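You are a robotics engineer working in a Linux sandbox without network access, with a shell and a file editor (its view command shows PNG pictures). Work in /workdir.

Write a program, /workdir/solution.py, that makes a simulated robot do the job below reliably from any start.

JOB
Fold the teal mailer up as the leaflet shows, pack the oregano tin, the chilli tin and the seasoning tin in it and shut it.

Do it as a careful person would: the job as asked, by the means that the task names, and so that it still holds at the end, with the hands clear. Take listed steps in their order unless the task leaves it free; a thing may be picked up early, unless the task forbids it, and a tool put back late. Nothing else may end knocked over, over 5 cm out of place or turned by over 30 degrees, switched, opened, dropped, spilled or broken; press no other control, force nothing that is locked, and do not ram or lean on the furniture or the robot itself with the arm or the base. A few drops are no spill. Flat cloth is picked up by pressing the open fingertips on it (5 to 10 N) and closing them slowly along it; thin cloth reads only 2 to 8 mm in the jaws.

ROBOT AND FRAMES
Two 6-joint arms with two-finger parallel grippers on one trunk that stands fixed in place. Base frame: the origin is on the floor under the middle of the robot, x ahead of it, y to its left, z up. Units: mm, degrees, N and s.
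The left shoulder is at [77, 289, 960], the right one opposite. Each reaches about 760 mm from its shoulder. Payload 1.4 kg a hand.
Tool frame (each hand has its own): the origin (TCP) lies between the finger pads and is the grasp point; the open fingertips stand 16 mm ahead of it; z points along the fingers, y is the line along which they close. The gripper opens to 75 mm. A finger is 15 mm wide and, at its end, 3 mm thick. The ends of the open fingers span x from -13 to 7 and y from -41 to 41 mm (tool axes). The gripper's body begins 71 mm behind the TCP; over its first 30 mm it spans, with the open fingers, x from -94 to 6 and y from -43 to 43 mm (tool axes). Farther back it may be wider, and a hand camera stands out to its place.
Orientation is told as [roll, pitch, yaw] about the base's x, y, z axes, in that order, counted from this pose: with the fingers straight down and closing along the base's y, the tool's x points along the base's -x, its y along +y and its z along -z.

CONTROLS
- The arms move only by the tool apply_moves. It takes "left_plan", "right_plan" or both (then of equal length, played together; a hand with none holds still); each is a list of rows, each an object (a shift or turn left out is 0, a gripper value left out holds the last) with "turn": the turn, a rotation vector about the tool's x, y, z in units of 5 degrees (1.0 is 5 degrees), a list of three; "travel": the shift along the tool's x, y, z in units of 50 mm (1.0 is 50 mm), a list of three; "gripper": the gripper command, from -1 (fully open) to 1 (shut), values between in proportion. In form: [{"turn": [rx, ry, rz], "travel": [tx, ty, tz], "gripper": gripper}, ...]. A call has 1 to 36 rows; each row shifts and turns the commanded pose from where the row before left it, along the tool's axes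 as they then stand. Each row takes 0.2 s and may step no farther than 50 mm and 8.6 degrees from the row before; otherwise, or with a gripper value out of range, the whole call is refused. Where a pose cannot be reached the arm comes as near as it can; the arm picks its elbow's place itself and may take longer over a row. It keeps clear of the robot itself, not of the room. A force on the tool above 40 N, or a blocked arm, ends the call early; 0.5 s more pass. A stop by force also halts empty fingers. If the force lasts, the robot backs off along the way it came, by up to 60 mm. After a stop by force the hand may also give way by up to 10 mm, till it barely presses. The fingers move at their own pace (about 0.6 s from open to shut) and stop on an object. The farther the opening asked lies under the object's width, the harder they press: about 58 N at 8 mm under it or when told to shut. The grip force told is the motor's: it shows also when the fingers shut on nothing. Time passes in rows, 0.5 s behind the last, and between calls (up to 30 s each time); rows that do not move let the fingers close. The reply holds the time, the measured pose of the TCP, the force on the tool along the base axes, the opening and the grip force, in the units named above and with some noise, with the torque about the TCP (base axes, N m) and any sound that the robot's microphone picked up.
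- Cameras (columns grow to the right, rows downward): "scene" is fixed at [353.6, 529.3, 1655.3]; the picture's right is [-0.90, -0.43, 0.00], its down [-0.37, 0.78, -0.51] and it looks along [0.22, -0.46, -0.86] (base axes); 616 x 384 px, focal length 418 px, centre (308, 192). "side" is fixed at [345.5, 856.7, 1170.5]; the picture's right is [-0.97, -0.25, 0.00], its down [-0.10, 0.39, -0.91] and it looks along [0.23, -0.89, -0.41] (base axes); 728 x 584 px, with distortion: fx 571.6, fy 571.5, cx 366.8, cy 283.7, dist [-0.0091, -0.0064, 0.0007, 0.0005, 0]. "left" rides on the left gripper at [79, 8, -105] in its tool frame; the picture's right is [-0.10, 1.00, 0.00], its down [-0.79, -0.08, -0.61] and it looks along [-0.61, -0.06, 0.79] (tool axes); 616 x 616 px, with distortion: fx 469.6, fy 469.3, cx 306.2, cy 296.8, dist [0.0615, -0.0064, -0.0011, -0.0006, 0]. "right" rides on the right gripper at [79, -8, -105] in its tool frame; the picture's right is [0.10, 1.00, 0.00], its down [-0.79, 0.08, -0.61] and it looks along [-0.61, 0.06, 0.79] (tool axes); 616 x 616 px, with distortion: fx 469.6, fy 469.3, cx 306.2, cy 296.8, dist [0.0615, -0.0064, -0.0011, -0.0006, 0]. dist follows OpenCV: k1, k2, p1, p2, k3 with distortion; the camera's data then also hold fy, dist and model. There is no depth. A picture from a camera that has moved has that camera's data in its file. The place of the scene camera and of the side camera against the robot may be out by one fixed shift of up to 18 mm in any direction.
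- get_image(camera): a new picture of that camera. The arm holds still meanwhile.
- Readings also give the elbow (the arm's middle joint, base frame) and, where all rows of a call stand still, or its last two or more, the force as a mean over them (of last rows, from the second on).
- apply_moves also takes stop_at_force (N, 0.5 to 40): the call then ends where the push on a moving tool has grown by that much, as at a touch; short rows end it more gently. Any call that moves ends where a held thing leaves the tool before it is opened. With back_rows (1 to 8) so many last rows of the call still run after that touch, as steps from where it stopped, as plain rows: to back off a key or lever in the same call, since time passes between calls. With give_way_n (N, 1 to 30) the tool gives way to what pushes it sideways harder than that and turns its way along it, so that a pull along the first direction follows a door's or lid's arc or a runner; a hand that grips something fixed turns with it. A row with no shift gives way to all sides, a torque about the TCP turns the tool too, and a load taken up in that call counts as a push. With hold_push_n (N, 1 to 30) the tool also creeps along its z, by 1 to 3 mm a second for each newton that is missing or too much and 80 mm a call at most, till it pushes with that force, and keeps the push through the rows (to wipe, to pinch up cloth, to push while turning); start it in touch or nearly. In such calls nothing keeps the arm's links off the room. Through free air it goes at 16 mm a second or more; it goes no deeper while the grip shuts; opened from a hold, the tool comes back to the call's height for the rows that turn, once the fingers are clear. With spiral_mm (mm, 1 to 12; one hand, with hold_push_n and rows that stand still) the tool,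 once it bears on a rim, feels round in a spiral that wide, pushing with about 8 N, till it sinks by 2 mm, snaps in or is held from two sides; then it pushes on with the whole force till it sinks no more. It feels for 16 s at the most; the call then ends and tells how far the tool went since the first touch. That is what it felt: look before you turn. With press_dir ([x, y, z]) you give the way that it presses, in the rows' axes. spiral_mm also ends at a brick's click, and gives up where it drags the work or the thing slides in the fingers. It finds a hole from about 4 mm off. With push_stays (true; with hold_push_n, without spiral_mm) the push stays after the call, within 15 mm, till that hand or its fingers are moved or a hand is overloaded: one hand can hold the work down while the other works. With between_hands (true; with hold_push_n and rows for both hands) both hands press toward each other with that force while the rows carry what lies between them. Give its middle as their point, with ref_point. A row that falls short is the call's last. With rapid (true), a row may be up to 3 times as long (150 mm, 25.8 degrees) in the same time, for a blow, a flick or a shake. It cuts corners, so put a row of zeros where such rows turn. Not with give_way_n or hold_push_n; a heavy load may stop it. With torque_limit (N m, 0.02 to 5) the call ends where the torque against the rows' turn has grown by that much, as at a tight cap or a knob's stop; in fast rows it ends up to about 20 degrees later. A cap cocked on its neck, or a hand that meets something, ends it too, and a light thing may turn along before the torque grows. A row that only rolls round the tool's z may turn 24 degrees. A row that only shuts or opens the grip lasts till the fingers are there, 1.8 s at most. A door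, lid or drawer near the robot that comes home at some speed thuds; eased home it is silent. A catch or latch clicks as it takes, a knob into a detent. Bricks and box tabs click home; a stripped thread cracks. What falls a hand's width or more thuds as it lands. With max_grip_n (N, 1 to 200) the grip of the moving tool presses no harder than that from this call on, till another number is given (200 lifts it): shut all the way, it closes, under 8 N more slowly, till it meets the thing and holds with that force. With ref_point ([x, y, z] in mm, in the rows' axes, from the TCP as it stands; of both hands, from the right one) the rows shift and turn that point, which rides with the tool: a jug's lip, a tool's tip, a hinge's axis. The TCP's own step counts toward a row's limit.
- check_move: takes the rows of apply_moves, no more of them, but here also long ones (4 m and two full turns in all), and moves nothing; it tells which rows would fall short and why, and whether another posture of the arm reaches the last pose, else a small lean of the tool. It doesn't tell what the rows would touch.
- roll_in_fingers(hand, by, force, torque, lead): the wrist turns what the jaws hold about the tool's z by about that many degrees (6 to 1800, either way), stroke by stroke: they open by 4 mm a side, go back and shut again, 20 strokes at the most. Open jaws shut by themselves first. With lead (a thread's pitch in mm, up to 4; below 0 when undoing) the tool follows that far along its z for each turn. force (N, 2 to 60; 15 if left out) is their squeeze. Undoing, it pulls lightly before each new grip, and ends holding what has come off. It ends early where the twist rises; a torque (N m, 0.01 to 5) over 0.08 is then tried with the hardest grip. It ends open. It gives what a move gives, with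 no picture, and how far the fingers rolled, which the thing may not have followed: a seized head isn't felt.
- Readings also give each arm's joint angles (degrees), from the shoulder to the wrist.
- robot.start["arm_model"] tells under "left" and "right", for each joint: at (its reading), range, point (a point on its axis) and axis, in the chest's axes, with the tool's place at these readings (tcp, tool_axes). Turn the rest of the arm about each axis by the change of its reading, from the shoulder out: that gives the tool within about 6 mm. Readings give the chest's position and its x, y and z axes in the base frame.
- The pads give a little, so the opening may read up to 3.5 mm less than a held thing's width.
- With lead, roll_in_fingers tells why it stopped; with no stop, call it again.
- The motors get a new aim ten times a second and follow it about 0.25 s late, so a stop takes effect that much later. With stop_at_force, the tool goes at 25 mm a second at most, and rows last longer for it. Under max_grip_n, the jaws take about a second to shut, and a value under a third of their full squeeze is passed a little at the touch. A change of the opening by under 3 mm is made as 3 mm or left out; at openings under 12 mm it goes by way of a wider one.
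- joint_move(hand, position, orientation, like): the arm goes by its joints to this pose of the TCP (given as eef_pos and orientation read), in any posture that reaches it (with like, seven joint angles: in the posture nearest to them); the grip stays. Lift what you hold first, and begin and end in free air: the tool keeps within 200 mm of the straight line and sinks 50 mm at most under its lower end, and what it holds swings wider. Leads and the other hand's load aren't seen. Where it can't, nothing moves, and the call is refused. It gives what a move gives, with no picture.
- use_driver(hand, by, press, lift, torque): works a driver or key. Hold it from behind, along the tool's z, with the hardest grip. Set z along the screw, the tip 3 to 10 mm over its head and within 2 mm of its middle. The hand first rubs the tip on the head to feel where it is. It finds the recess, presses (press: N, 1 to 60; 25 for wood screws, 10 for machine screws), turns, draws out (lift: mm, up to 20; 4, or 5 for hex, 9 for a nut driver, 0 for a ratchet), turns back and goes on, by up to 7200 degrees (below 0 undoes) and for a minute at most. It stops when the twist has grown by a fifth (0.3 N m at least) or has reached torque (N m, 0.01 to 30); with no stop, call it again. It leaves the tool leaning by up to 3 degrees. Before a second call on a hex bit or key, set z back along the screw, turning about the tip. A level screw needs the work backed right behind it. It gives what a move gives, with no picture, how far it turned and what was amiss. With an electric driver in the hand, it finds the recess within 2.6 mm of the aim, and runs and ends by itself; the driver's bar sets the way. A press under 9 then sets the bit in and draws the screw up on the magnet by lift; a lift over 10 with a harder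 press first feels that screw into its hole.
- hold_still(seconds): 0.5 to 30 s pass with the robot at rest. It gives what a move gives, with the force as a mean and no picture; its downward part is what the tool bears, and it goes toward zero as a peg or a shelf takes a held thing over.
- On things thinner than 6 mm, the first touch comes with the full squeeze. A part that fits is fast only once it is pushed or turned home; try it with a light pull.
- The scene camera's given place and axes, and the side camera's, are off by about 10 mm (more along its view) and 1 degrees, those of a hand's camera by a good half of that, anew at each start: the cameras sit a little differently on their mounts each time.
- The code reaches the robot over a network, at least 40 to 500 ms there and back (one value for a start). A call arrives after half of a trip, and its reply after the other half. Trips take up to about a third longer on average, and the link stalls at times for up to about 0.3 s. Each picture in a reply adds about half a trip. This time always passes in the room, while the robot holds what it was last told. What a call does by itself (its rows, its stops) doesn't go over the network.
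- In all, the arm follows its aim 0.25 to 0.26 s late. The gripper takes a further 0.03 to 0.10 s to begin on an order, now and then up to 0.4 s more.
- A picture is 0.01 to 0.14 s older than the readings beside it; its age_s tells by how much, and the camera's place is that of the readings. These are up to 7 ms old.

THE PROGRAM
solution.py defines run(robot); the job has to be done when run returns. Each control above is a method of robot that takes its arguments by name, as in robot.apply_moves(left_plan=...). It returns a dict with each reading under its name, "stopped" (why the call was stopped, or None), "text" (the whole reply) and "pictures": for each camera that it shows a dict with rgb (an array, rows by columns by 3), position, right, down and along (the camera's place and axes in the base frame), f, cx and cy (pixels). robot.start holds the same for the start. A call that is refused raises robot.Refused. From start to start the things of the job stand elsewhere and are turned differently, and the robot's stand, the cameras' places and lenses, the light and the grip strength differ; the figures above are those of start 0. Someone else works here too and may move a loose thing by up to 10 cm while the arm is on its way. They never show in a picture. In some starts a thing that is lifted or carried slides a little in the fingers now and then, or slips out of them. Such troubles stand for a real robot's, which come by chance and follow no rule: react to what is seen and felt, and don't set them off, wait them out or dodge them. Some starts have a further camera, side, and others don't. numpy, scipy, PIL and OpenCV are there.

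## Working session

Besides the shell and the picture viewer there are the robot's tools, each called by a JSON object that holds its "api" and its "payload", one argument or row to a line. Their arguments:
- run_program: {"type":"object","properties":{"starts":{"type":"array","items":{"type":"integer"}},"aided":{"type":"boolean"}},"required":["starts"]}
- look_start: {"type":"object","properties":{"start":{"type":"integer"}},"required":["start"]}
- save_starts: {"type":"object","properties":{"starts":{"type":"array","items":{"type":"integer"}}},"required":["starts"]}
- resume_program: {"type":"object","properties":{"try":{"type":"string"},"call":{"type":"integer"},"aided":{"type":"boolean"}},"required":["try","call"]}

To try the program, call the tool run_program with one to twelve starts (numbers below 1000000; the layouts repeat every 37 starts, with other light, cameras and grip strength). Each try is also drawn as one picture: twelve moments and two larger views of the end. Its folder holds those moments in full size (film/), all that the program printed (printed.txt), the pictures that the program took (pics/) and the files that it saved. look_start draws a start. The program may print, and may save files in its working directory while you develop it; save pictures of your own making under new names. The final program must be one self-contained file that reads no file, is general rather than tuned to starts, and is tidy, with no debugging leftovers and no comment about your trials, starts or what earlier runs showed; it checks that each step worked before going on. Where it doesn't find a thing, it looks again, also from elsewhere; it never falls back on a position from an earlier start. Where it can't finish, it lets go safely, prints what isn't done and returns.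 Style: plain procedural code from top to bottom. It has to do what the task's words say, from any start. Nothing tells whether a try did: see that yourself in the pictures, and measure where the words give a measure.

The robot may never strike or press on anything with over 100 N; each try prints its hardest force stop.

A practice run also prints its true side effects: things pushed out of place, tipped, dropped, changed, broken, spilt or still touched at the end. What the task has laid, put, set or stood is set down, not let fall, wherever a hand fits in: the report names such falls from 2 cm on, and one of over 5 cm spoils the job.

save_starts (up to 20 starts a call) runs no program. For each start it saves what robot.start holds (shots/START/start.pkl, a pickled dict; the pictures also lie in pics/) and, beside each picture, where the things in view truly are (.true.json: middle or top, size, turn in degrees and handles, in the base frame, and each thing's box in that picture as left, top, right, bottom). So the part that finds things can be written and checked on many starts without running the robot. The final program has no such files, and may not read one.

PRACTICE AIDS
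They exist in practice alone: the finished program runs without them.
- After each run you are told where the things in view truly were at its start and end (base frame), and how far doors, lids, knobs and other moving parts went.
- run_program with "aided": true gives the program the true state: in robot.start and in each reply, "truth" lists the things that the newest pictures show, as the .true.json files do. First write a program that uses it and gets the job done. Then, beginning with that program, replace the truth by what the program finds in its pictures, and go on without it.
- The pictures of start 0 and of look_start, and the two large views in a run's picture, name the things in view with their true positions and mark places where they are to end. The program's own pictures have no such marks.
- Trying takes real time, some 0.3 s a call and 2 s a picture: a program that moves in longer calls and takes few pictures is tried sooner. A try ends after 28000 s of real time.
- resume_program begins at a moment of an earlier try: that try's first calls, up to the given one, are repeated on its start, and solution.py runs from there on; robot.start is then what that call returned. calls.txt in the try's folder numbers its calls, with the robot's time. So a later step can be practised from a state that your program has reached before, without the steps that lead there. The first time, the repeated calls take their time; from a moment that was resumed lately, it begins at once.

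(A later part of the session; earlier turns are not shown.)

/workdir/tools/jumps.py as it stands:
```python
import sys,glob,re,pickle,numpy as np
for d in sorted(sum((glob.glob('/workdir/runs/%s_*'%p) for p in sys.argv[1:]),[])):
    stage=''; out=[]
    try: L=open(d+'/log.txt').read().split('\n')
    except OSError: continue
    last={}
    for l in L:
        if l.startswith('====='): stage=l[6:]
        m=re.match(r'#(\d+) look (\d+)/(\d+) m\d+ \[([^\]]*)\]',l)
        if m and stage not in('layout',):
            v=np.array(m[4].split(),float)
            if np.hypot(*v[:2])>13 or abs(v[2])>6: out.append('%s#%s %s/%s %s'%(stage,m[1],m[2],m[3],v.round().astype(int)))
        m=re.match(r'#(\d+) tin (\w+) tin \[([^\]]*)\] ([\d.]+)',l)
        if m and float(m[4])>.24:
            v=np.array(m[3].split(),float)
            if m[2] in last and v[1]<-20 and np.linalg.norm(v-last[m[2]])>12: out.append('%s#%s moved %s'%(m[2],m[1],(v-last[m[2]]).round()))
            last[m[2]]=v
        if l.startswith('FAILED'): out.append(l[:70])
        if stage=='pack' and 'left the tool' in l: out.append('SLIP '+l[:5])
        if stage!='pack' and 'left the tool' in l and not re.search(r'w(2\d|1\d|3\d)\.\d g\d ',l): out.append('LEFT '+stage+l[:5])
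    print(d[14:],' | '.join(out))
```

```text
truly, at the end (base frame, mm): teal mailer middle [398.0, 86.0, 741.0], turned -75.0 degrees; oregano tin middle [398.0, 133.0, 752.0], turned 163.0 degrees; teal mailer inside top [402.0, 87.0, 743.0], turned -75.0 degrees; chilli tin middle [422.0, 46.0, 752.0], turned 150.0 degrees; seasoning tin middle [379.0, 80.0, 752.0], turned 177.0 degrees; teal mailer left wall top middle [373.0, 178.0, 805.0], turned to 82.2 degrees (shut 90.0, open 0.0); teal mailer left outer wall middle [372.0, 181.0, 773.0], turned to 89.6 degrees (shut 90.0, open 0.0); teal mailer left back ear middle [404.0, 186.0, 771.0], turned to 89.5 degrees (shut 90.0, open 0.0); teal mailer left inner wall middle [374.0, 174.0, 774.0], turned to 97.1 degrees (shut 90.0, open 0.0); teal mailer left front ear middle [341.0, 169.0, 772.0], turned to 89.5 degrees (shut 90.0, open 0.0); teal mailer left lid wing middle [376.0, 171.0, 779.0], turned to 89.1 degrees (shut 90.0, open 0.0); narrow packing tray middle [567.0, -164.0, 745.0], turned 163.0 degrees; letter p block middle [582.0, 733.0, 753.0], turned -98.0 degrees; teal mailer lid middle [399.0, 86.0, 802.0], turned to 91.2 degrees (shut 90.0, open 0.0); teal mailer right front ear middle [391.0, -14.0, 772.0], turned to 89.5 degrees (shut 90.0, open 0.0); teal mailer back wall middle [455.0, 102.0, 773.0], turned to 91.1 degrees (shut 90.0, open 0.0)
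truly, parts that move: teal mailer front wall turns from 90 (shut) to 0 (open) degrees: 0 at the start, 0 to 143.2 on the way, 89.3 at the end; teal mailer left front ear turns from 90 (shut) to 0 (open) degrees: -0 at the start, -19.1 to 156.2 on the way, 89.5 at the end; teal mailer left outer wall turns from 90 (shut) to 0 (open) degrees: -0 at the start, -0 to 90.4 on the way, 89.6 at the end; teal mailer left wall top turns from 90 (shut) to 0 (open) degrees: -0 at the start, -0 to 99.3 on the way, 82.2 at the end; teal mailer back wall turns from 90 (shut) to 0 (open) degrees: -0 at the start, -0 to 144 on the way, 91.1 at the end; teal mailer right front ear turns from 90 (shut) to 0 (open) degrees: -0 at the start, -19.1 to 147.1 on the way, 89.5 at the end; teal mailer left back ear turns from 90 (shut) to 0 (open) degrees: 0 at the start, -21.3 to 147.4 on the way, 89.5 at the end; teal mailer left inner wall turns from 90 (shut) to 0 (open) degrees: -0 at the start, -0 to 108.9 on the way, 97.1 at the end
The mailer is folded, packed and shut.

start 174: the program ran to its end; ended at 1621 s after 686 calls; force stops 0; side effects: none; picture: runs/077_start174/film.png
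truly, at the start (base frame, mm): teal mailer middle [324.0, 221.0, 741.0], turned -110.0 degrees; oregano tin middle [255.0, -168.0, 753.0], turned -62.0 degrees; teal mailer inside top [328.0, 220.0, 743.0], turned -110.0 degrees; chilli tin middle [328.0, -140.0, 753.0], turned -79.0 degrees; seasoning tin middle [400.0, -112.0, 753.0], turned -65.0 degrees; teal mailer back wall middle [410.0, 190.0, 741.0], turned to -0.0 degrees (shut 90.0, open 0.0); teal mailer right inner wall middle [256.0, 34.0, 741.0], turned to 0.0 degrees (shut 90.0, open 0.0); narrow packing tray middle [328.0, -140.0, 745.0], turned -69.0 degrees; teal mailer right outer wall middle [280.0, 99.0, 741.0], turned to -0.0 degrees (shut 90.0, open 0.0); teal mailer right back ear middle [367.0, 77.0, 741.0], turned to 0.0 degrees (shut 90.0, open 0.0); teal mailer right wall top middle [268.0, 66.0, 741.0], turned to 0.0 degrees (shut 90.0, open 0.0); teal mailer front wall middle [240.0, 252.0, 741.0], turned to 0.0 degrees (shut 90.0, open 0.0); teal mailer lid middle [493.0, 160.0, 741.0], turned to -0.0 degrees (shut 90.0, open 0.0); teal mailer right front ear middle [199.0, 138.0, 741.0], turned to -0.0 degrees (shut 90.0, open 0.0); teal mailer left back ear middle [450.0, 305.0, 741.0], turned to 0.0 degrees (shut 90.0, open 0.0); teal mailer left outer wall middle [369.0, 343.0, 741.0], turned to -0.0 degrees (shut 90.0, open 0.0)
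truly, at the end (base frame, mm): teal mailer middle [370.0, 92.0, 741.0], turned -74.0 degrees; oregano tin middle [370.0, 144.0, 752.0], turned -147.0 degrees; teal mailer inside top [374.0, 93.0, 743.0], turned -74.0 degrees; chilli tin middle [403.0, 53.0, 752.0], turned -121.0 degrees; seasoning tin middle [354.0, 83.0, 752.0], turned -79.0 degrees; narrow packing tray middle [328.0, -140.0, 745.0], turned -69.0 degrees; teal mailer left wall top middle [344.0, 184.0, 805.0], turned to 81.7 degrees (shut 90.0, open 0.0); teal mailer left outer wall middle [343.0, 187.0, 773.0], turned to 89.6 degrees (shut 90.0, open 0.0); teal mailer left back ear middle [375.0, 192.0, 771.0], turned to 89.5 degrees (shut 90.0, open 0.0); teal mailer left inner wall middle [345.0, 180.0, 774.0], turned to 97.6 degrees (shut 90.0, open 0.0); teal mailer left lid wing middle [347.0, 176.0, 779.0], turned to 89.1 degrees (shut 90.0, open 0.0); teal mailer left front ear middle [312.0, 174.0, 772.0], turned to 89.5 degrees (shut 90.0, open 0.0); letter p block middle [482.0, 783.0, 753.0], turned -98.0 degrees; letter r block middle [544.0, 755.0, 753.0], turned -176.0 degrees; teal mailer lid middle [371.0, 92.0, 802.0], turned to 91.3 degrees (shut 90.0, open 0.0); teal mailer right front ear middle [364.0, -9.0, 772.0], turned to 89.5 degrees (shut 90.0, open 0.0)
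truly, parts that move: teal mailer back wall turns from 90 (shut) to 0 (open) degrees: -0 at the start, -0 to 146.7 on the way, 91 at the end; teal mailer right inner wall turns from 90 (shut) to 0 (open) degrees: 0 at the start, 0 to 110.9 on the way, 95.5 at the end; teal mailer right outer wall turns from 90 (shut) to 0 (open) degrees: -0 at the start, -0 to 90.5 on the way, 89.6 at the end; teal mailer right back ear turns from 90 (shut) to 0 (open) degrees: 0 at the start, -27.9 to 145.7 on the way, 89.5 at the end; teal mailer right wall top turns from 90 (shut) to 0 (open) degrees: 0 at the start, 0 to 97.9 on the way, 83.8 at the end; teal mailer front wall turns from 90 (shut) to 0 (open) degrees: 0 at the start, 0 to 143.9 on the way, 89.3 at the end; teal mailer lid turns from 90 (shut) to 0 (open) degrees: -0 at the start, -37.3 to 91.3 on the way, 91.3 at the end; teal mailer right front ear turns from 90 (shut) to 0 (open) degrees: -0 at the start, -21.1 to 155.2 on the way, 89.5 at the end
The mailer is folded, packed and shut.

start 175: the program ran to its end; ended at 2066 s after 731 calls; force stops 0; side effects: none; picture: runs/077_start175/film.png
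truly, at the start (base frame, mm): teal mailer middle [304.0, -9.0, 741.0], turned -100.0 degrees; oregano tin middle [495.0, -263.0, 753.0], turned 116.0 degrees; teal mailer inside top [308.0, -10.0, 743.0], turned -100.0 degrees; chilli tin middle [421.0, -288.0, 753.0], turned 99.0 degrees; seasoning tin middle [347.0, -313.0, 753.0], turned 113.0 degrees; teal mailer front wall middle [215.0, 6.0, 741.0], turned to 0.0 degrees (shut 90.0, open 0.0); teal mailer left outer wall middle [326.0, 119.0, 741.0], turned to -0.0 degrees (shut 90.0, open 0.0); teal mailer back wall middle [394.0, -24.0, 741.0], turned to -0.0 degrees (shut 90.0, open 0.0); teal mailer left front ear middle [237.0, 125.0, 741.0], turned to -0.0 degrees (shut 90.0, open 0.0); teal mailer right front ear middle [196.0, -114.0, 741.0], turned to -0.0 degrees (shut 90.0, open 0.0); teal mailer right outer wall middle [283.0, -137.0, 741.0], turned to -0.0 degrees (shut 90.0, open 0.0); teal mailer left wall top middle [332.0, 153.0, 741.0], turned to 0.0 degrees (shut 90.0, open 0.0); teal mailer left back ear middle [413.0, 95.0, 741.0], turned to 0.0 degrees (shut 90.0, open 0.0); teal mailer right inner wall middle [271.0, -206.0, 741.0], turned to 0.0 degrees (shut 90.0, open 0.0); teal mailer right back ear middle [372.0, -144.0, 741.0], turned to 0.0 degrees (shut 90.0, open 0.0); teal mailer right wall top middle [277.0, -172.0, 741.0], turned to 0.0 degrees (shut 90.0, open 0.0)
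truly, at the end (base frame, mm): teal mailer middle [398.0, 62.0, 741.0], turned -68.0 degrees; oregano tin middle [396.0, 109.0, 752.0], turned 132.0 degrees; teal mailer inside top [401.0, 63.0, 743.0], turned -68.0 degrees; chilli tin middle [433.0, 27.0, 752.0], turned 123.0 degrees; seasoning tin middle [383.0, 53.0, 752.0], turned 166.0 degrees; narrow packing tray middle [421.0, -288.0, 745.0], turned 109.0 degrees; letter p block middle [482.0, 633.0, 753.0], turned -98.0 degrees; letter r block middle [544.0, 605.0, 753.0], turned -176.0 degrees; teal mailer left wall top middle [362.0, 150.0, 805.0], turned to 81.5 degrees (shut 90.0, open 0.0); teal mailer left back ear middle [392.0, 162.0, 771.0], turned to 89.5 degrees (shut 90.0, open 0.0); teal mailer left outer wall middle [361.0, 153.0, 773.0], turned to 89.6 degrees (shut 90.0, open 0.0); teal mailer left inner wall middle [363.0, 147.0, 775.0], turned to 97.7 degrees (shut 90.0, open 0.0); teal mailer left lid wing middle [366.0, 143.0, 779.0], turned to 89.1 degrees (shut 90.0, open 0.0); second letter tray middle [575.0, 665.0, 745.0], turned -90.0 degrees; teal mailer left front ear middle [331.0, 138.0, 772.0], turned to 89.6 degrees (shut 90.0, open 0.0); teal mailer right wall top middle [433.0, -26.0, 805.0], turned to 86.3 degrees (shut 90.0, open 0.0)
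truly, parts that move: teal mailer front wall turns from 90 (shut) to 0 (open) degrees: 0 at the start, 0 to 145.4 on the way, 89.3 at the end; teal mailer left outer wall turns from 90 (shut) to 0 (open) degrees: -0 at the start, -0 to 90.5 on the way, 89.6 at the end; teal mailer back wall turns from 90 (shut) to 0 (open) degrees: -0 at the start, -0 to 145.4 on the way, 91.1 at the end; teal mailer left front ear turns from 90 (shut) to 0 (open) degrees: -0 at the start, -25.1 to 172 on the way, 89.6 at the end; teal mailer right front ear turns from 90 (shut) to 0 (open) degrees: -0 at the start, -25.1 to 154.8 on the way, 89.5 at the end; teal mailer right outer wall turns from 90 (shut) to 0 (open) degrees: -0 at the start, -0 to 90.5 on the way, 89.6 at the end; teal mailer left wall top turns from 90 (shut) to 0 (open) degrees: 0 at the start, 0 to 99.2 on the way, 81.5 at the end; teal mailer left back ear turns from 90 (shut) to 0 (open) degrees: 0 at the start, -25.1 to 153.8 on the way, 89.5 at the end
The mailer is folded, packed and shut.

start 176: the program ran to its end; ended at 1829 s after 717 calls; force stops 0; side effects: none; picture: runs/077_start176/film.png
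truly, at the start (base frame, mm): teal mailer middle [436.0, 248.0, 741.0], turned -77.0 degrees; oregano tin middle [575.0, -215.0, 753.0], turned 13.0 degrees; teal mailer inside top [440.0, 249.0, 743.0], turned -77.0 degrees; chilli tin middle [567.0, -138.0, 753.0], turned -4.0 degrees; seasoning tin middle [559.0, -60.0, 753.0], turned 10.0 degrees; teal mailer front wall middle [348.0, 228.0, 741.0], turned to 0.0 degrees (shut 90.0, open 0.0); teal mailer right front ear middle [375.0, 110.0, 741.0], turned to -0.0 degrees (shut 90.0, open 0.0); teal mailer right outer wall middle [464.0, 121.0, 741.0], turned to -0.0 degrees (shut 90.0, open 0.0); teal mailer right wall top middle [472.0, 87.0, 741.0], turned to 0.0 degrees (shut 90.0, open 0.0); teal mailer right inner wall middle [479.0, 53.0, 741.0], turned to 0.0 degrees (shut 90.0, open 0.0); teal mailer left front ear middle [323.0, 347.0, 741.0], turned to -0.0 degrees (shut 90.0, open 0.0); teal mailer back wall middle [525.0, 267.0, 741.0], turned to -0.0 degrees (shut 90.0, open 0.0); teal mailer right back ear middle [549.0, 149.0, 741.0], turned to 0.0 degrees (shut 90.0, open 0.0); teal mailer left outer wall middle [408.0, 375.0, 741.0], turned to -0.0 degrees (shut 90.0, open 0.0); teal mailer left wall top middle [400.0, 409.0, 741.0], turned to 0.0 degrees (shut 90.0, open 0.0); teal mailer left back ear middle [497.0, 385.0, 741.0], turned to 0.0 degrees (shut 90.0, open 0.0)
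truly, at the end (base frame, mm): teal mailer middle [402.0, 97.0, 741.0], turned -68.0 degrees; oregano tin middle [397.0, 144.0, 752.0], turned 26.0 degrees; teal mailer inside top [405.0, 98.0, 743.0], turned -68.0 degrees; chilli tin middle [435.0, 63.0, 752.0], turned 0.0 degrees; seasoning tin middle [387.0, 88.0, 752.0], turned 8.0 degrees; teal mailer left wall top middle [366.0, 185.0, 805.0], turned to 85.8 degrees (shut 90.0, open 0.0); teal mailer left outer wall middle [365.0, 188.0, 773.0], turned to 89.6 degrees (shut 90.0, open 0.0); teal mailer left back ear middle [396.0, 197.0, 771.0], turned to 89.5 degrees (shut 90.0, open 0.0); teal mailer left inner wall middle [368.0, 182.0, 774.0], turned to 93.5 degrees (shut 90.0, open 0.0); teal mailer left lid wing middle [370.0, 178.0, 779.0], turned to 89.7 degrees (shut 90.0, open 0.0); teal mailer left front ear middle [336.0, 173.0, 772.0], turned to 89.5 degrees (shut 90.0, open 0.0); teal mailer lid middle [402.0, 97.0, 802.0], turned to 91.2 degrees (shut 90.0, open 0.0); narrow packing tray middle [567.0, -138.0, 745.0], turned 6.0 degrees; teal mailer back wall middle [456.0, 118.0, 773.0], turned to 91.1 degrees (shut 90.0, open 0.0); teal mailer tuck flap middle [349.0, 76.0, 772.0], turned to 88.4 degrees (shut 90.0, open 0.0); teal mailer front wall middle [346.0, 75.0, 773.0], turned to 89.2 degrees (shut 90.0, open 0.0)
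truly, parts that move: teal mailer front wall turns from 90 (shut) to 0 (open) degrees: 0 at the start, 0 to 146.2 on the way, 89.2 at the end; teal mailer right front ear turns from 90 (shut) to 0 (open) degrees: -0 at the start, -27.4 to 152.6 on the way, 89.5 at the end; teal mailer right outer wall turns from 90 (shut) to 0 (open) degrees: -0 at the start, -0 to 90.4 on the way, 89.6 at the end; teal mailer right wall top turns from 90 (shut) to 0 (open) degrees: 0 at the start, -0.1 to 99.2 on the way, 86.6 at the end; teal mailer right inner wall turns from 90 (shut) to 0 (open) degrees: 0 at the start, 0 to 110.6 on the way, 92.7 at the end; teal mailer left front ear turns from 90 (shut) to 0 (open) degrees: -0 at the start, -27.4 to 154.8 on the way, 89.5 at the end; teal mailer back wall turns from 90 (shut) to 0 (open) degrees: -0 at the start, -0 to 146.8 on the way, 91.1 at the end; teal mailer right back ear turns from 90 (shut) to 0 (open) degrees: 0 at the start, -27.9 to 144.3 on the way, 89.5 at the end
The mailer is folded, packed and shut.

start 177: the program ran to its end; ended at 1711 s after 748 calls; force stops 0; side effects: none; picture: runs/077_start177/film.png
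truly, at the start (base frame, mm): teal mailer middle [460.0, 338.0, 741.0], turned -52.0 degrees; oregano tin middle [579.0, -22.0, 753.0], turned 129.0 degrees; teal mailer inside top [463.0, 340.0, 743.0], turned -52.0 degrees; chilli tin middle [513.0, -64.0, 753.0], turned 112.0 degrees; seasoning tin middle [447.0, -105.0, 753.0], turned 126.0 degrees; teal mailer front wall middle [389.0, 282.0, 741.0], turned to 0.0 degrees (shut 90.0, open 0.0); teal mailer left front ear middle [315.0, 378.0, 741.0], turned to -0.0 degrees (shut 90.0, open 0.0); teal mailer right front ear middle [464.0, 187.0, 741.0], turned to -0.0 degrees (shut 90.0, open 0.0); teal mailer left outer wall middle [380.0, 440.0, 741.0], turned to -0.0 degrees (shut 90.0, open 0.0); teal mailer right outer wall middle [540.0, 235.0, 741.0], turned to -0.0 degrees (shut 90.0, open 0.0); teal mailer left wall top middle [359.0, 468.0, 741.0], turned to 0.0 degrees (shut 90.0, open 0.0); teal mailer right wall top middle [562.0, 208.0, 741.0], turned to 0.0 degrees (shut 90.0, open 0.0); teal mailer left inner wall middle [338.0, 495.0, 741.0], turned to 0.0 degrees (shut 90.0, open 0.0); teal mailer back wall middle [532.0, 394.0, 741.0], turned to -0.0 degrees (shut 90.0, open 0.0); teal mailer right inner wall middle [583.0, 181.0, 741.0], turned to 0.0 degrees (shut 90.0, open 0.0); teal mailer left back ear middle [456.0, 488.0, 741.0], turned to 0.0 degrees (shut 90.0, open 0.0)
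truly, at the end (base frame, mm): teal mailer middle [419.0, 132.0, 741.0], turned -67.0 degrees; oregano tin middle [414.0, 186.0, 752.0], turned 124.0 degrees; teal mailer inside top [423.0, 134.0, 743.0], turned -67.0 degrees; chilli tin middle [456.0, 95.0, 752.0], turned 105.0 degrees; seasoning tin middle [409.0, 126.0, 752.0], turned 120.0 degrees; teal mailer left wall top middle [382.0, 220.0, 805.0], turned to 81.6 degrees (shut 90.0, open 0.0); teal mailer left outer wall middle [380.0, 223.0, 773.0], turned to 89.6 degrees (shut 90.0, open 0.0); teal mailer left back ear middle [411.0, 232.0, 771.0], turned to 89.5 degrees (shut 90.0, open 0.0); teal mailer left inner wall middle [383.0, 216.0, 775.0], turned to 97.7 degrees (shut 90.0, open 0.0); teal mailer left lid wing middle [385.0, 213.0, 779.0], turned to 89.1 degrees (shut 90.0, open 0.0); teal mailer left front ear middle [351.0, 207.0, 772.0], turned to 89.5 degrees (shut 90.0, open 0.0); teal mailer lid middle [419.0, 132.0, 802.0], turned to 91.3 degrees (shut 90.0, open 0.0); teal mailer back wall middle [473.0, 155.0, 773.0], turned to 91.0 degrees (shut 90.0, open 0.0); teal mailer tuck flap middle [367.0, 110.0, 772.0], turned to 88.3 degrees (shut 90.0, open 0.0); teal mailer front wall middle [364.0, 109.0, 773.0], turned to 89.3 degrees (shut 90.0, open 0.0); narrow packing tray middle [514.0, -65.0, 745.0], turned 122.0 degrees
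truly, parts that move: teal mailer front wall turns from 90 (shut) to 0 (open) degrees: 0 at the start, 0 to 144.1 on the way, 89.3 at the end; teal mailer left front ear turns from 90 (shut) to 0 (open) degrees: -0 at the start, -21.6 to 153.2 on the way, 89.5 at the end; teal mailer right front ear turns from 90 (shut) to 0 (open) degrees: -0 at the start, -21.6 to 155.7 on the way, 89.5 at the end; teal mailer left outer wall turns from 90 (shut) to 0 (open) degrees: -0 at the start, -0 to 90.4 on the way, 89.6 at the end; teal mailer right outer wall turns from 90 (shut) to 0 (open) degrees: -0 at the start, -0 to 90.5 on the way, 89.6 at the end; teal mailer left wall top turns from 90 (shut) to 0 (open) degrees: 0 at the start, 0 to 99.6 on the way, 81.6 at the end; teal mailer right wall top turns from 90 (shut) to 0 (open) degrees: 0 at the start, -0.3 to 98.9 on the way, 84.5 at the end; teal mailer left inner wall turns from 90 (shut) to 0 (open) degrees: 0 at the start, 0 to 110.7 on the way, 97.7 at the end
The mailer is folded, packed and shut.
```

```bash
cd /workdir && ls && cat tools/final.sh && ls an && ls src 2>/dev/null; python3 tools/jumps.py 077 | head -50
```

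```text
__pycache__
an
exp
pics
runs
shots
solution.py
src
start0
tools
view
#!/bin/bash
# tidy build
cd /workdir; cat src/[a-w]_*.py | grep -v -E '^\s*(LOG|SEEN|DRAW|save_state|STEP_DONE|SHOW_TRUTH|done = RESUME)\(' > ${1:-solution.py}; python3 -m py_compile ${1:-solution.py}; grep -n "DBG\|truth\|__import__\|LOG" ${1:-solution.py}
a1.py
a1.txt
a2.py
a3.py
a4.py
a5.py
f1.py
f2.py
f3.py
f3b.py
f4.py
f5.py
fb.py
flights.pkl
lay.py
layouts.pkl
m1.py
poses.pkl
rooms.pkl
src_048
src_061
src_063
src_064
src_065
src_066
src_067
src_071
src_072
src_076
t1.py
t2.py
t3.py
tray.py
wrist.py
a_base.py
b_vision.py
c_motion.py
d_place.py
e_fold.py
f_sides.py
g_tins.py
h_lid.py
i_job.py
x_debug.py
077_start162 LEFT shut#622  | LEFT shut#624  | shut#645 225/358 [ -2 -16  -1]
077_start163 seasoning#480 moved [-8. 57.]
077_start164 LEFT shut#608 
077_start168 seasoning#474 moved [ 10. -29.]
077_start171 LEFT shut#656 
077_start173 LEFT shut#611 
077_start174 shut#685 211/262 [ -6 -17   0]
077_start175 chilli#534 moved [ 78. 249.]
077_start176 pack#514 42/60 [-29   1  -1] | LEFT shut#701  | shut#716 255/342 [-11 -14  -1]
077_start177 bearings#85 174/178 [-12   9   0] | LEFT shut#726  | LEFT shut#728  | shut#747 227/327 [ -6 -12   0]
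```

```bash
cd /workdir && cp -r src an/src_077 && tools/final.sh; wc -l solution.py; grep -n "open(\|pickle\|imwrite\|\.save(" solution.py; head -60 solution.py; grep -n "print(" solution.py
```

```text
2144 solution.py
"""Folds a roll-end mailer from its flat blank, packs three tins into it and shuts it.

Lengths are in mm and angles in degrees.  The mailer's frame has its origin on the table under the middle of the
floor, X to the right side wall and Y to the lid.
"""
import re

import cv2
import numpy as np
from scipy.ndimage import map_coordinates
from scipy.optimize import least_squares
from scipy.spatial import cKDTree
from scipy.spatial.transform import Rotation

HANDS = ('left', 'right')
SIDE = {'left': 1, 'right': -1}
OTHER = {'left': 'right', 'right': 'left'}
OPEN, SHUT = -1., 1.
S = {}


class GiveUp(Exception):
    """A step did not work and cannot be repeated."""


# ---------------------------------------------------------------- geometry

def A(*values):
    return np.array(values, float)


X, Y, Z = np.eye(3)


def unit(v):
    return np.array(v, float) / np.linalg.norm(v, axis=-1, keepdims=True)


def sin(angle):
    return np.sin(np.radians(angle))


def cos(angle):
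    return np.cos(np.radians(angle))


def atan(y, x):
    return np.degrees(np.arctan2(y, x))


def wrap(angle):
    return (angle + 180) % 360 - 180


def turn(vector):
    """The rotation matrix of a rotation vector."""
    return cv2.Rodrigues(np.radians(np.array(vector, float)))[0]


def turn_of(R):
2138:            print('Setback in %s: %s.' % (STEPS[done][0], trouble))
2142:        print('Not done: %s.' % ', '.join(what for what, _ in STEPS[done:]))
2144:        print('The mailer is folded, packed and shut.')
```

{"api": "run_program", "payload": {
  "starts": [178,179,180,181,182,183,184,185,186,187]
}}

```text
start 178: the program ran to its end; ended at 1793 s after 688 calls; force stops 0; side effects: none; picture: runs/078_start178/film.png
truly, at the start (base frame, mm): teal mailer middle [459.0, 199.0, 741.0], turned -61.0 degrees; oregano tin middle [338.0, -179.0, 753.0], turned -68.0 degrees; teal mailer inside top [463.0, 201.0, 743.0], turned -61.0 degrees; chilli tin middle [413.0, -159.0, 753.0], turned -85.0 degrees; seasoning tin middle [489.0, -140.0, 753.0], turned -71.0 degrees; narrow packing tray middle [413.0, -159.0, 745.0], turned -75.0 degrees; teal mailer front wall middle [380.0, 156.0, 741.0], turned to 0.0 degrees (shut 90.0, open 0.0); teal mailer left front ear middle [323.0, 262.0, 741.0], turned to -0.0 degrees (shut 90.0, open 0.0); teal mailer right front ear middle [440.0, 50.0, 741.0], turned to -0.0 degrees (shut 90.0, open 0.0); teal mailer left outer wall middle [396.0, 313.0, 741.0], turned to -0.0 degrees (shut 90.0, open 0.0); teal mailer right outer wall middle [522.0, 86.0, 741.0], turned to -0.0 degrees (shut 90.0, open 0.0); teal mailer left wall top middle [379.0, 344.0, 741.0], turned to 0.0 degrees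 (shut 90.0, open 0.0); teal mailer right wall top middle [539.0, 55.0, 741.0], turned to 0.0 degrees (shut 90.0, open 0.0); teal mailer left inner wall middle [363.0, 374.0, 741.0], turned to 0.0 degrees (shut 90.0, open 0.0); teal mailer back wall middle [539.0, 243.0, 741.0], turned to -0.0 degrees (shut 90.0, open 0.0); teal mailer right inner wall middle [556.0, 25.0, 741.0], turned to 0.0 degrees (shut 90.0, open 0.0)
truly, at the end (base frame, mm): teal mailer middle [366.0, 91.0, 741.0], turned -69.0 degrees; oregano tin middle [364.0, 138.0, 752.0], turned -94.0 degrees; teal mailer inside top [370.0, 93.0, 743.0], turned -69.0 degrees; chilli tin middle [393.0, 54.0, 752.0], turned -87.0 degrees; seasoning tin middle [349.0, 84.0, 752.0], turned -67.0 degrees; teal mailer left wall top middle [331.0, 180.0, 805.0], turned to 81.5 degrees (shut 90.0, open 0.0); narrow packing tray middle [413.0, -159.0, 745.0], turned -75.0 degrees; teal mailer left back ear middle [361.0, 191.0, 771.0], turned to 89.5 degrees (shut 90.0, open 0.0); teal mailer left outer wall middle [330.0, 183.0, 773.0], turned to 89.6 degrees (shut 90.0, open 0.0); teal mailer left inner wall middle [333.0, 176.0, 775.0], turned to 97.8 degrees (shut 90.0, open 0.0); teal mailer left lid wing middle [335.0, 173.0, 779.0], turned to 89.1 degrees (shut 90.0, open 0.0); teal mailer left front ear middle [300.0, 168.0, 772.0], turned to 89.5 degrees (shut 90.0, open 0.0); teal mailer lid middle [366.0, 91.0, 802.0], turned to 91.2 degrees (shut 90.0, open 0.0); teal mailer back wall middle [420.0, 112.0, 773.0], turned to 91.1 degrees (shut 90.0, open 0.0); teal mailer right front ear middle [370.0, -10.0, 772.0], turned to 89.5 degrees (shut 90.0, open 0.0); teal mailer right wall top middle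 [401.0, 3.0, 805.0], turned to 81.6 degrees (shut 90.0, open 0.0)
truly, parts that move: teal mailer front wall turns from 90 (shut) to 0 (open) degrees: 0 at the start, 0 to 144.5 on the way, 89.2 at the end; teal mailer left front ear turns from 90 (shut) to 0 (open) degrees: -0 at the start, -22.8 to 172 on the way, 89.5 at the end; teal mailer right front ear turns from 90 (shut) to 0 (open) degrees: -0 at the start, -22.8 to 151.4 on the way, 89.5 at the end; teal mailer left outer wall turns from 90 (shut) to 0 (open) degrees: -0 at the start, -0 to 90.4 on the way, 89.6 at the end; teal mailer right outer wall turns from 90 (shut) to 0 (open) degrees: -0 at the start, -0 to 90.4 on the way, 89.6 at the end; teal mailer left wall top turns from 90 (shut) to 0 (open) degrees: 0 at the start, 0 to 98.7 on the way, 81.5 at the end; teal mailer right wall top turns from 90 (shut) to 0 (open) degrees: 0 at the start, 0 to 99.2 on the way, 81.6 at the end; teal mailer left inner wall turns from 90 (shut) to 0 (open) degrees: 0 at the start, 0 to 108.7 on the way, 97.8 at the end
Setback in rolling the left side wall over its ears: the mailer does not look as it should.
The mailer is folded, packed and shut.

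start 179: the program ran to its end; ended at 1681 s after 638 calls; force stops 0; side effects: none; picture: runs/078_start179/film.png
truly, at the start (base frame, mm): teal mailer middle [333.0, 223.0, 741.0], turned -105.0 degrees; oregano tin middle [374.0, -300.0, 753.0], turned -54.0 degrees; teal mailer inside top [337.0, 222.0, 743.0], turned -105.0 degrees; chilli tin middle [443.0, -262.0, 753.0], turned -71.0 degrees; seasoning tin middle [511.0, -225.0, 753.0], turned -57.0 degrees; teal mailer right outer wall middle [300.0, 97.0, 741.0], turned to -0.0 degrees (shut 90.0, open 0.0); teal mailer right wall top middle [291.0, 63.0, 741.0], turned to 0.0 degrees (shut 90.0, open 0.0); teal mailer right front ear middle [216.0, 128.0, 741.0], turned to -0.0 degrees (shut 90.0, open 0.0); teal mailer right back ear middle [389.0, 83.0, 741.0], turned to 0.0 degrees (shut 90.0, open 0.0); teal mailer front wall middle [246.0, 246.0, 741.0], turned to 0.0 degrees (shut 90.0, open 0.0); teal mailer right inner wall middle [283.0, 30.0, 741.0], turned to 0.0 degrees (shut 90.0, open 0.0); teal mailer back wall middle [421.0, 200.0, 741.0], turned to -0.0 degrees (shut 90.0, open 0.0); teal mailer right lid wing middle [479.0, 70.0, 741.0], turned to 0.0 degrees (shut 90.0, open 0.0); teal mailer lid middle [507.0, 177.0, 741.0], turned to -0.0 degrees (shut 90.0, open 0.0); teal mailer left outer wall middle [366.0, 348.0, 741.0], turned to -0.0 degrees (shut 90.0, open 0.0); teal mailer left front ear middle [278.0, 363.0, 741.0], turned to -0.0 degrees (shut 90.0, open 0.0)
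truly, at the end (base frame, mm): teal mailer middle [413.0, 91.0, 741.0], turned -66.0 degrees; oregano tin middle [409.0, 139.0, 752.0], turned -64.0 degrees; teal mailer inside top [416.0, 93.0, 743.0], turned -66.0 degrees; chilli tin middle [443.0, 57.0, 752.0], turned -54.0 degrees; seasoning tin middle [396.0, 86.0, 752.0], turned -45.0 degrees; narrow packing tray middle [443.0, -262.0, 745.0], turned -61.0 degrees; letter p block middle [479.0, 694.0, 753.0], turned -100.0 degrees; teal mailer left wall top middle [374.0, 178.0, 805.0], turned to 80.7 degrees (shut 90.0, open 0.0); teal mailer left back ear middle [403.0, 191.0, 771.0], turned to 89.5 degrees (shut 90.0, open 0.0); teal mailer left outer wall middle [373.0, 181.0, 773.0], turned to 89.6 degrees (shut 90.0, open 0.0); letter r block middle [540.0, 663.0, 753.0], turned -178.0 degrees; teal mailer left inner wall middle [376.0, 175.0, 775.0], turned to 98.6 degrees (shut 90.0, open 0.0); teal mailer left lid wing middle [378.0, 171.0, 779.0], turned to 89.1 degrees (shut 90.0, open 0.0); teal mailer left front ear middle [344.0, 165.0, 772.0], turned to 89.5 degrees (shut 90.0, open 0.0); letter z block middle [481.0, 758.0, 753.0], turned -172.0 degrees; letter a block middle [542.0, 723.0, 753.0], turned 166.0 degrees
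truly, parts that move: teal mailer right outer wall turns from 90 (shut) to 0 (open) degrees: -0 at the start, -0 to 90.5 on the way, 89.6 at the end; teal mailer right wall top turns from 90 (shut) to 0 (open) degrees: 0 at the start, 0 to 98.8 on the way, 85.5 at the end; teal mailer right front ear turns from 90 (shut) to 0 (open) degrees: -0 at the start, -18.4 to 154.1 on the way, 89.5 at the end; teal mailer right back ear turns from 90 (shut) to 0 (open) degrees: 0 at the start, -24.5 to 144.7 on the way, 89.5 at the end; teal mailer front wall turns from 90 (shut) to 0 (open) degrees: 0 at the start, 0 to 142.9 on the way, 89.2 at the end; teal mailer right inner wall turns from 90 (shut) to 0 (open) degrees: 0 at the start, 0 to 110.4 on the way, 93.8 at the end; teal mailer back wall turns from 90 (shut) to 0 (open) degrees: -0 at the start, -0 to 145.2 on the way, 91.2 at the end; teal mailer right lid wing turns from 90 (shut) to 0 (open) degrees: 0 at the start, 0 to 152.1 on the way, 89.1 at the end
The mailer is folded, packed and shut.

start 180: the program ran to its end; ended at 1661 s after 654 calls; force stops 0; side effects: none; picture: runs/078_start180/film.png
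truly, at the start (base frame, mm): teal mailer middle [476.0, 210.0, 741.0], turned -94.0 degrees; oregano tin middle [530.0, -89.0, 753.0], turned -153.0 degrees; teal mailer inside top [480.0, 210.0, 743.0], turned -94.0 degrees; chilli tin middle [558.0, -162.0, 753.0], turned -170.0 degrees; seasoning tin middle [585.0, -235.0, 753.0], turned -156.0 degrees; teal mailer front wall middle [386.0, 217.0, 741.0], turned to 0.0 degrees (shut 90.0, open 0.0); teal mailer right front ear middle [377.0, 96.0, 741.0], turned to -0.0 degrees (shut 90.0, open 0.0); teal mailer right outer wall middle [466.0, 81.0, 741.0], turned to -0.0 degrees (shut 90.0, open 0.0); teal mailer left front ear middle [396.0, 338.0, 741.0], turned to -0.0 degrees (shut 90.0, open 0.0); teal mailer right wall top middle [463.0, 46.0, 741.0], turned to 0.0 degrees (shut 90.0, open 0.0); teal mailer right inner wall middle [460.0, 12.0, 741.0], turned to 0.0 degrees (shut 90.0, open 0.0); teal mailer left outer wall middle [485.0, 340.0, 741.0], turned to -0.0 degrees (shut 90.0, open 0.0); teal mailer back wall middle [566.0, 203.0, 741.0], turned to -0.0 degrees (shut 90.0, open 0.0); teal mailer right back ear middle [555.0, 83.0, 741.0], turned to 0.0 degrees (shut 90.0, open 0.0); teal mailer left wall top middle [488.0, 375.0, 741.0], turned to 0.0 degrees (shut 90.0, open 0.0); teal mailer left back ear middle [574.0, 324.0, 741.0], turned to 0.0 degrees (shut 90.0, open 0.0)
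truly, at the end (base frame, mm): teal mailer middle [423.0, 108.0, 741.0], turned -68.0 degrees; oregano tin middle [421.0, 151.0, 752.0], turned 171.0 degrees; teal mailer inside top [426.0, 109.0, 743.0], turned -68.0 degrees; chilli tin middle [453.0, 73.0, 752.0], turned -167.0 degrees; seasoning tin middle [407.0, 102.0, 752.0], turned -139.0 degrees; teal mailer left wall top middle [387.0, 196.0, 805.0], turned to 81.8 degrees (shut 90.0, open 0.0); teal mailer left outer wall middle [386.0, 199.0, 773.0], turned to 89.6 degrees (shut 90.0, open 0.0); teal mailer left back ear middle [417.0, 208.0, 771.0], turned to 89.5 degrees (shut 90.0, open 0.0); teal mailer left inner wall middle [388.0, 192.0, 774.0], turned to 97.5 degrees (shut 90.0, open 0.0); teal mailer left lid wing middle [391.0, 189.0, 779.0], turned to 89.1 degrees (shut 90.0, open 0.0); teal mailer left front ear middle [356.0, 183.0, 772.0], turned to 89.5 degrees (shut 90.0, open 0.0); narrow packing tray middle [558.0, -162.0, 745.0], turned -160.0 degrees; teal mailer lid middle [423.0, 108.0, 802.0], turned to 91.2 degrees (shut 90.0, open 0.0); teal mailer back wall middle [477.0, 130.0, 773.0], turned to 91.1 degrees (shut 90.0, open 0.0); teal mailer tuck flap middle [370.0, 87.0, 772.0], turned to 88.4 degrees (shut 90.0, open 0.0); teal mailer front wall middle [368.0, 85.0, 773.0], turned to 89.3 degrees (shut 90.0, open 0.0)
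truly, parts that move: teal mailer front wall turns from 90 (shut) to 0 (open) degrees: 0 at the start, 0 to 144.2 on the way, 89.3 at the end; teal mailer right front ear turns from 90 (shut) to 0 (open) degrees: -0 at the start, -21.9 to 151.2 on the way, 89.5 at the end; teal mailer right outer wall turns from 90 (shut) to 0 (open) degrees: -0 at the start, -0 to 90.4 on the way, 89.6 at the end; teal mailer left front ear turns from 90 (shut) to 0 (open) degrees: -0 at the start, -21.9 to 156.6 on the way, 89.5 at the end; teal mailer right wall top turns from 90 (shut) to 0 (open) degrees: 0 at the start, 0 to 98.6 on the way, 80.2 at the end; teal mailer right inner wall turns from 90 (shut) to 0 (open) degrees: 0 at the start, 0 to 111 on the way, 99.1 at the end; teal mailer left outer wall turns from 90 (shut) to 0 (open) degrees: -0 at the start, -0 to 90.4 on the way, 89.6 at the end; teal mailer back wall turns from 90 (shut) to 0 (open) degrees: -0 at the start, -0 to 143.1 on the way, 91.1 at the end
The mailer is folded, packed and shut.

start 181: the program ran to its end; ended at 1641 s after 723 calls; force stops 0; side effects: none; picture: runs/078_start181/film.png
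truly, at the start (base frame, mm): teal mailer middle [398.0, 148.0, 741.0], turned -82.0 degrees; oregano tin middle [619.0, -107.0, 753.0], turned -161.0 degrees; teal mailer inside top [402.0, 148.0, 743.0], turned -82.0 degrees; chilli tin middle [635.0, -184.0, 753.0], turned -178.0 degrees; seasoning tin middle [650.0, -260.0, 753.0], turned -164.0 degrees; teal mailer front wall middle [308.0, 136.0, 741.0], turned to 0.0 degrees (shut 90.0, open 0.0); teal mailer right front ear middle [326.0, 16.0, 741.0], turned to -0.0 degrees (shut 90.0, open 0.0); teal mailer right inner wall middle [425.0, -50.0, 741.0], turned to 0.0 degrees (shut 90.0, open 0.0); teal mailer right wall top middle [420.0, -16.0, 741.0], turned to 0.0 degrees (shut 90.0, open 0.0); teal mailer right outer wall middle [415.0, 19.0, 741.0], turned to -0.0 degrees (shut 90.0, open 0.0); teal mailer left front ear middle [293.0, 256.0, 741.0], turned to -0.0 degrees (shut 90.0, open 0.0); teal mailer left outer wall middle [380.0, 277.0, 741.0], turned to -0.0 degrees (shut 90.0, open 0.0); teal mailer back wall middle [488.0, 160.0, 741.0], turned to -0.0 degrees (shut 90.0, open 0.0); teal mailer right back ear middle [502.0, 40.0, 741.0], turned to 0.0 degrees (shut 90.0, open 0.0); teal mailer left wall top middle [375.0, 311.0, 741.0], turned to 0.0 degrees (shut 90.0, open 0.0); teal mailer left back ear middle [470.0, 280.0, 741.0], turned to 0.0 degrees (shut 90.0, open 0.0)
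truly, at the end (base frame, mm): teal mailer middle [384.0, 71.0, 741.0], turned -83.0 degrees; oregano tin middle [397.0, 122.0, 752.0], turned -174.0 degrees; teal mailer inside top [388.0, 71.0, 743.0], turned -83.0 degrees; chilli tin middle [404.0, 27.0, 752.0], turned 178.0 degrees; seasoning tin middle [365.0, 71.0, 752.0], turned -159.0 degrees; teal mailer left wall top middle [373.0, 165.0, 805.0], turned to 81.3 degrees (shut 90.0, open 0.0); teal mailer left outer wall middle [372.0, 168.0, 773.0], turned to 89.6 degrees (shut 90.0, open 0.0); teal mailer left front ear middle [340.0, 161.0, 772.0], turned to 89.5 degrees (shut 90.0, open 0.0); teal mailer left inner wall middle [373.0, 161.0, 775.0], turned to 97.9 degrees (shut 90.0, open 0.0); teal mailer left lid wing middle [374.0, 157.0, 779.0], turned to 89.1 degrees (shut 90.0, open 0.0); teal mailer left back ear middle [405.0, 169.0, 771.0], turned to 89.5 degrees (shut 90.0, open 0.0); teal mailer right wall top middle [396.0, -24.0, 805.0], turned to 80.4 degrees (shut 90.0, open 0.0); teal mailer right front ear middle [363.0, -28.0, 772.0], turned to 89.5 degrees (shut 90.0, open 0.0); letter p block middle [582.0, 733.0, 753.0], turned -98.0 degrees; teal mailer right outer wall middle [396.0, -27.0, 773.0], turned to 89.6 degrees (shut 90.0, open 0.0); teal mailer right inner wall middle [395.0, -20.0, 775.0], turned to 98.9 degrees (shut 90.0, open 0.0)
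truly, parts that move: teal mailer front wall turns from 90 (shut) to 0 (open) degrees: 0 at the start, 0 to 146.7 on the way, 89.3 at the end; teal mailer right front ear turns from 90 (shut) to 0 (open) degrees: -0 at the start, -27.9 to 151.4 on the way, 89.5 at the end; teal mailer right inner wall turns from 90 (shut) to 0 (open) degrees: 0 at the start, 0 to 110.7 on the way, 98.9 at the end; teal mailer right wall top turns from 90 (shut) to 0 (open) degrees: 0 at the start, 0 to 94.7 on the way, 80.4 at the end; teal mailer right outer wall turns from 90 (shut) to 0 (open) degrees: -0 at the start, -0 to 90.4 on the way, 89.6 at the end; teal mailer left front ear turns from 90 (shut) to 0 (open) degrees: -0 at the start, -27.9 to 157.9 on the way, 89.5 at the end; teal mailer left outer wall turns from 90 (shut) to 0 (open) degrees: -0 at the start, -0 to 90.5 on the way, 89.6 at the end; teal mailer back wall turns from 90 (shut) to 0 (open) degrees: -0 at the start, -0 to 143.2 on the way, 91.1 at the end
The mailer is folded, packed and shut.

start 182: the program ran to its end; ended at 1700 s after 701 calls; force stops 0; side effects: none; picture: runs/078_start182/film.png
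truly, at the start (base frame, mm): teal mailer middle [375.0, 303.0, 741.0], turned -106.0 degrees; oregano tin middle [444.0, -50.0, 753.0], turned -145.0 degrees; teal mailer inside top [379.0, 302.0, 743.0], turned -106.0 degrees; chilli tin middle [481.0, -119.0, 753.0], turned -162.0 degrees; seasoning tin middle [518.0, -187.0, 753.0], turned -148.0 degrees; teal mailer right front ear middle [256.0, 211.0, 741.0], turned to -0.0 degrees (shut 90.0, open 0.0); teal mailer front wall middle [288.0, 328.0, 741.0], turned to 0.0 degrees (shut 90.0, open 0.0); teal mailer right outer wall middle [340.0, 178.0, 741.0], turned to -0.0 degrees (shut 90.0, open 0.0); teal mailer right wall top middle [330.0, 145.0, 741.0], turned to 0.0 degrees (shut 90.0, open 0.0); teal mailer right inner wall middle [321.0, 112.0, 741.0], turned to 0.0 degrees (shut 90.0, open 0.0); teal mailer right back ear middle [428.0, 163.0, 741.0], turned to 0.0 degrees (shut 90.0, open 0.0); teal mailer back wall middle [462.0, 279.0, 741.0], turned to -0.0 degrees (shut 90.0, open 0.0); teal mailer left front ear middle [322.0, 444.0, 741.0], turned to -0.0 degrees (shut 90.0, open 0.0); teal mailer left outer wall middle [410.0, 429.0, 741.0], turned to -0.0 degrees (shut 90.0, open 0.0); teal mailer left back ear middle [494.0, 396.0, 741.0], turned to 0.0 degrees (shut 90.0, open 0.0); teal mailer left wall top middle [420.0, 462.0, 741.0], turned to 0.0 degrees (shut 90.0, open 0.0)
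truly, at the end (base frame, mm): teal mailer middle [406.0, 134.0, 741.0], turned -66.0 degrees; oregano tin middle [398.0, 184.0, 752.0], turned -156.0 degrees; teal mailer inside top [409.0, 136.0, 743.0], turned -66.0 degrees; chilli tin middle [437.0, 104.0, 752.0], turned -168.0 degrees; seasoning tin middle [387.0, 128.0, 752.0], turned -134.0 degrees; teal mailer left wall top middle [367.0, 221.0, 805.0], turned to 81.3 degrees (shut 90.0, open 0.0); teal mailer left outer wall middle [365.0, 224.0, 773.0], turned to 89.6 degrees (shut 90.0, open 0.0); teal mailer left back ear middle [396.0, 234.0, 771.0], turned to 89.5 degrees (shut 90.0, open 0.0); teal mailer left inner wall middle [368.0, 218.0, 775.0], turned to 98.0 degrees (shut 90.0, open 0.0); teal mailer left lid wing middle [371.0, 214.0, 779.0], turned to 89.9 degrees (shut 90.0, open 0.0); teal mailer left front ear middle [336.0, 207.0, 772.0], turned to 89.5 degrees (shut 90.0, open 0.0); teal mailer lid middle [406.0, 134.0, 802.0], turned to 91.2 degrees (shut 90.0, open 0.0); teal mailer back wall middle [459.0, 158.0, 773.0], turned to 91.1 degrees (shut 90.0, open 0.0); narrow packing tray middle [481.0, -118.0, 745.0], turned -152.0 degrees; teal mailer tuck flap middle [355.0, 111.0, 772.0], turned to 88.3 degrees (shut 90.0, open 0.0); teal mailer front wall middle [352.0, 110.0, 773.0], turned to 89.3 degrees (shut 90.0, open 0.0)
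truly, parts that move: teal mailer right front ear turns from 90 (shut) to 0 (open) degrees: -0 at the start, -16.8 to 150.3 on the way, 89.5 at the end; teal mailer front wall turns from 90 (shut) to 0 (open) degrees: 0 at the start, 0 to 142.3 on the way, 89.3 at the end; teal mailer right outer wall turns from 90 (shut) to 0 (open) degrees: -0 at the start, -0 to 90.4 on the way, 89.6 at the end; teal mailer right wall top turns from 90 (shut) to 0 (open) degrees: 0 at the start, 0 to 98.3 on the way, 82.8 at the end; teal mailer right inner wall turns from 90 (shut) to 0 (open) degrees: 0 at the start, 0 to 110.4 on the way, 96.5 at the end; teal mailer right back ear turns from 90 (shut) to 0 (open) degrees: 0 at the start, -10.8 to 143.6 on the way, 89.5 at the end; teal mailer back wall turns from 90 (shut) to 0 (open) degrees: -0 at the start, -0 to 146.8 on the way, 91.1 at the end; teal mailer left front ear turns from 90 (shut) to 0 (open) degrees: -0 at the start, -16.8 to 165.7 on the way, 89.5 at the end
The mailer is folded, packed and shut.

start 183: the program ran to its end; ended at 1793 s after 693 calls; force stops 0; side effects: none; picture: runs/078_start183/film.png
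truly, at the start (base frame, mm): teal mailer middle [360.0, 177.0, 741.0], turned -49.0 degrees; oregano tin middle [360.0, -118.0, 753.0], turned -119.0 degrees; teal mailer inside top [363.0, 180.0, 743.0], turned -49.0 degrees; chilli tin middle [423.0, -163.0, 753.0], turned -136.0 degrees; seasoning tin middle [486.0, -209.0, 753.0], turned -122.0 degrees; narrow packing tray middle [423.0, -163.0, 745.0], turned -126.0 degrees; teal mailer front wall middle [292.0, 118.0, 741.0], turned to 0.0 degrees (shut 90.0, open 0.0); teal mailer right front ear middle [372.0, 27.0, 741.0], turned to -0.0 degrees (shut 90.0, open 0.0); teal mailer left front ear middle [214.0, 210.0, 741.0], turned to -0.0 degrees (shut 90.0, open 0.0); teal mailer left outer wall middle [275.0, 275.0, 741.0], turned to -0.0 degrees (shut 90.0, open 0.0); teal mailer right outer wall middle [446.0, 79.0, 741.0], turned to -0.0 degrees (shut 90.0, open 0.0); teal mailer right inner wall middle [491.0, 27.0, 741.0], turned to 0.0 degrees (shut 90.0, open 0.0); teal mailer back wall middle [429.0, 237.0, 741.0], turned to -0.0 degrees (shut 90.0, open 0.0); teal mailer left wall top middle [252.0, 302.0, 741.0], turned to 0.0 degrees (shut 90.0, open 0.0); teal mailer right wall top middle [468.0, 53.0, 741.0], turned to 0.0 degrees (shut 90.0, open 0.0); teal mailer left back ear middle [348.0, 327.0, 741.0], turned to 0.0 degrees (shut 90.0, open 0.0)
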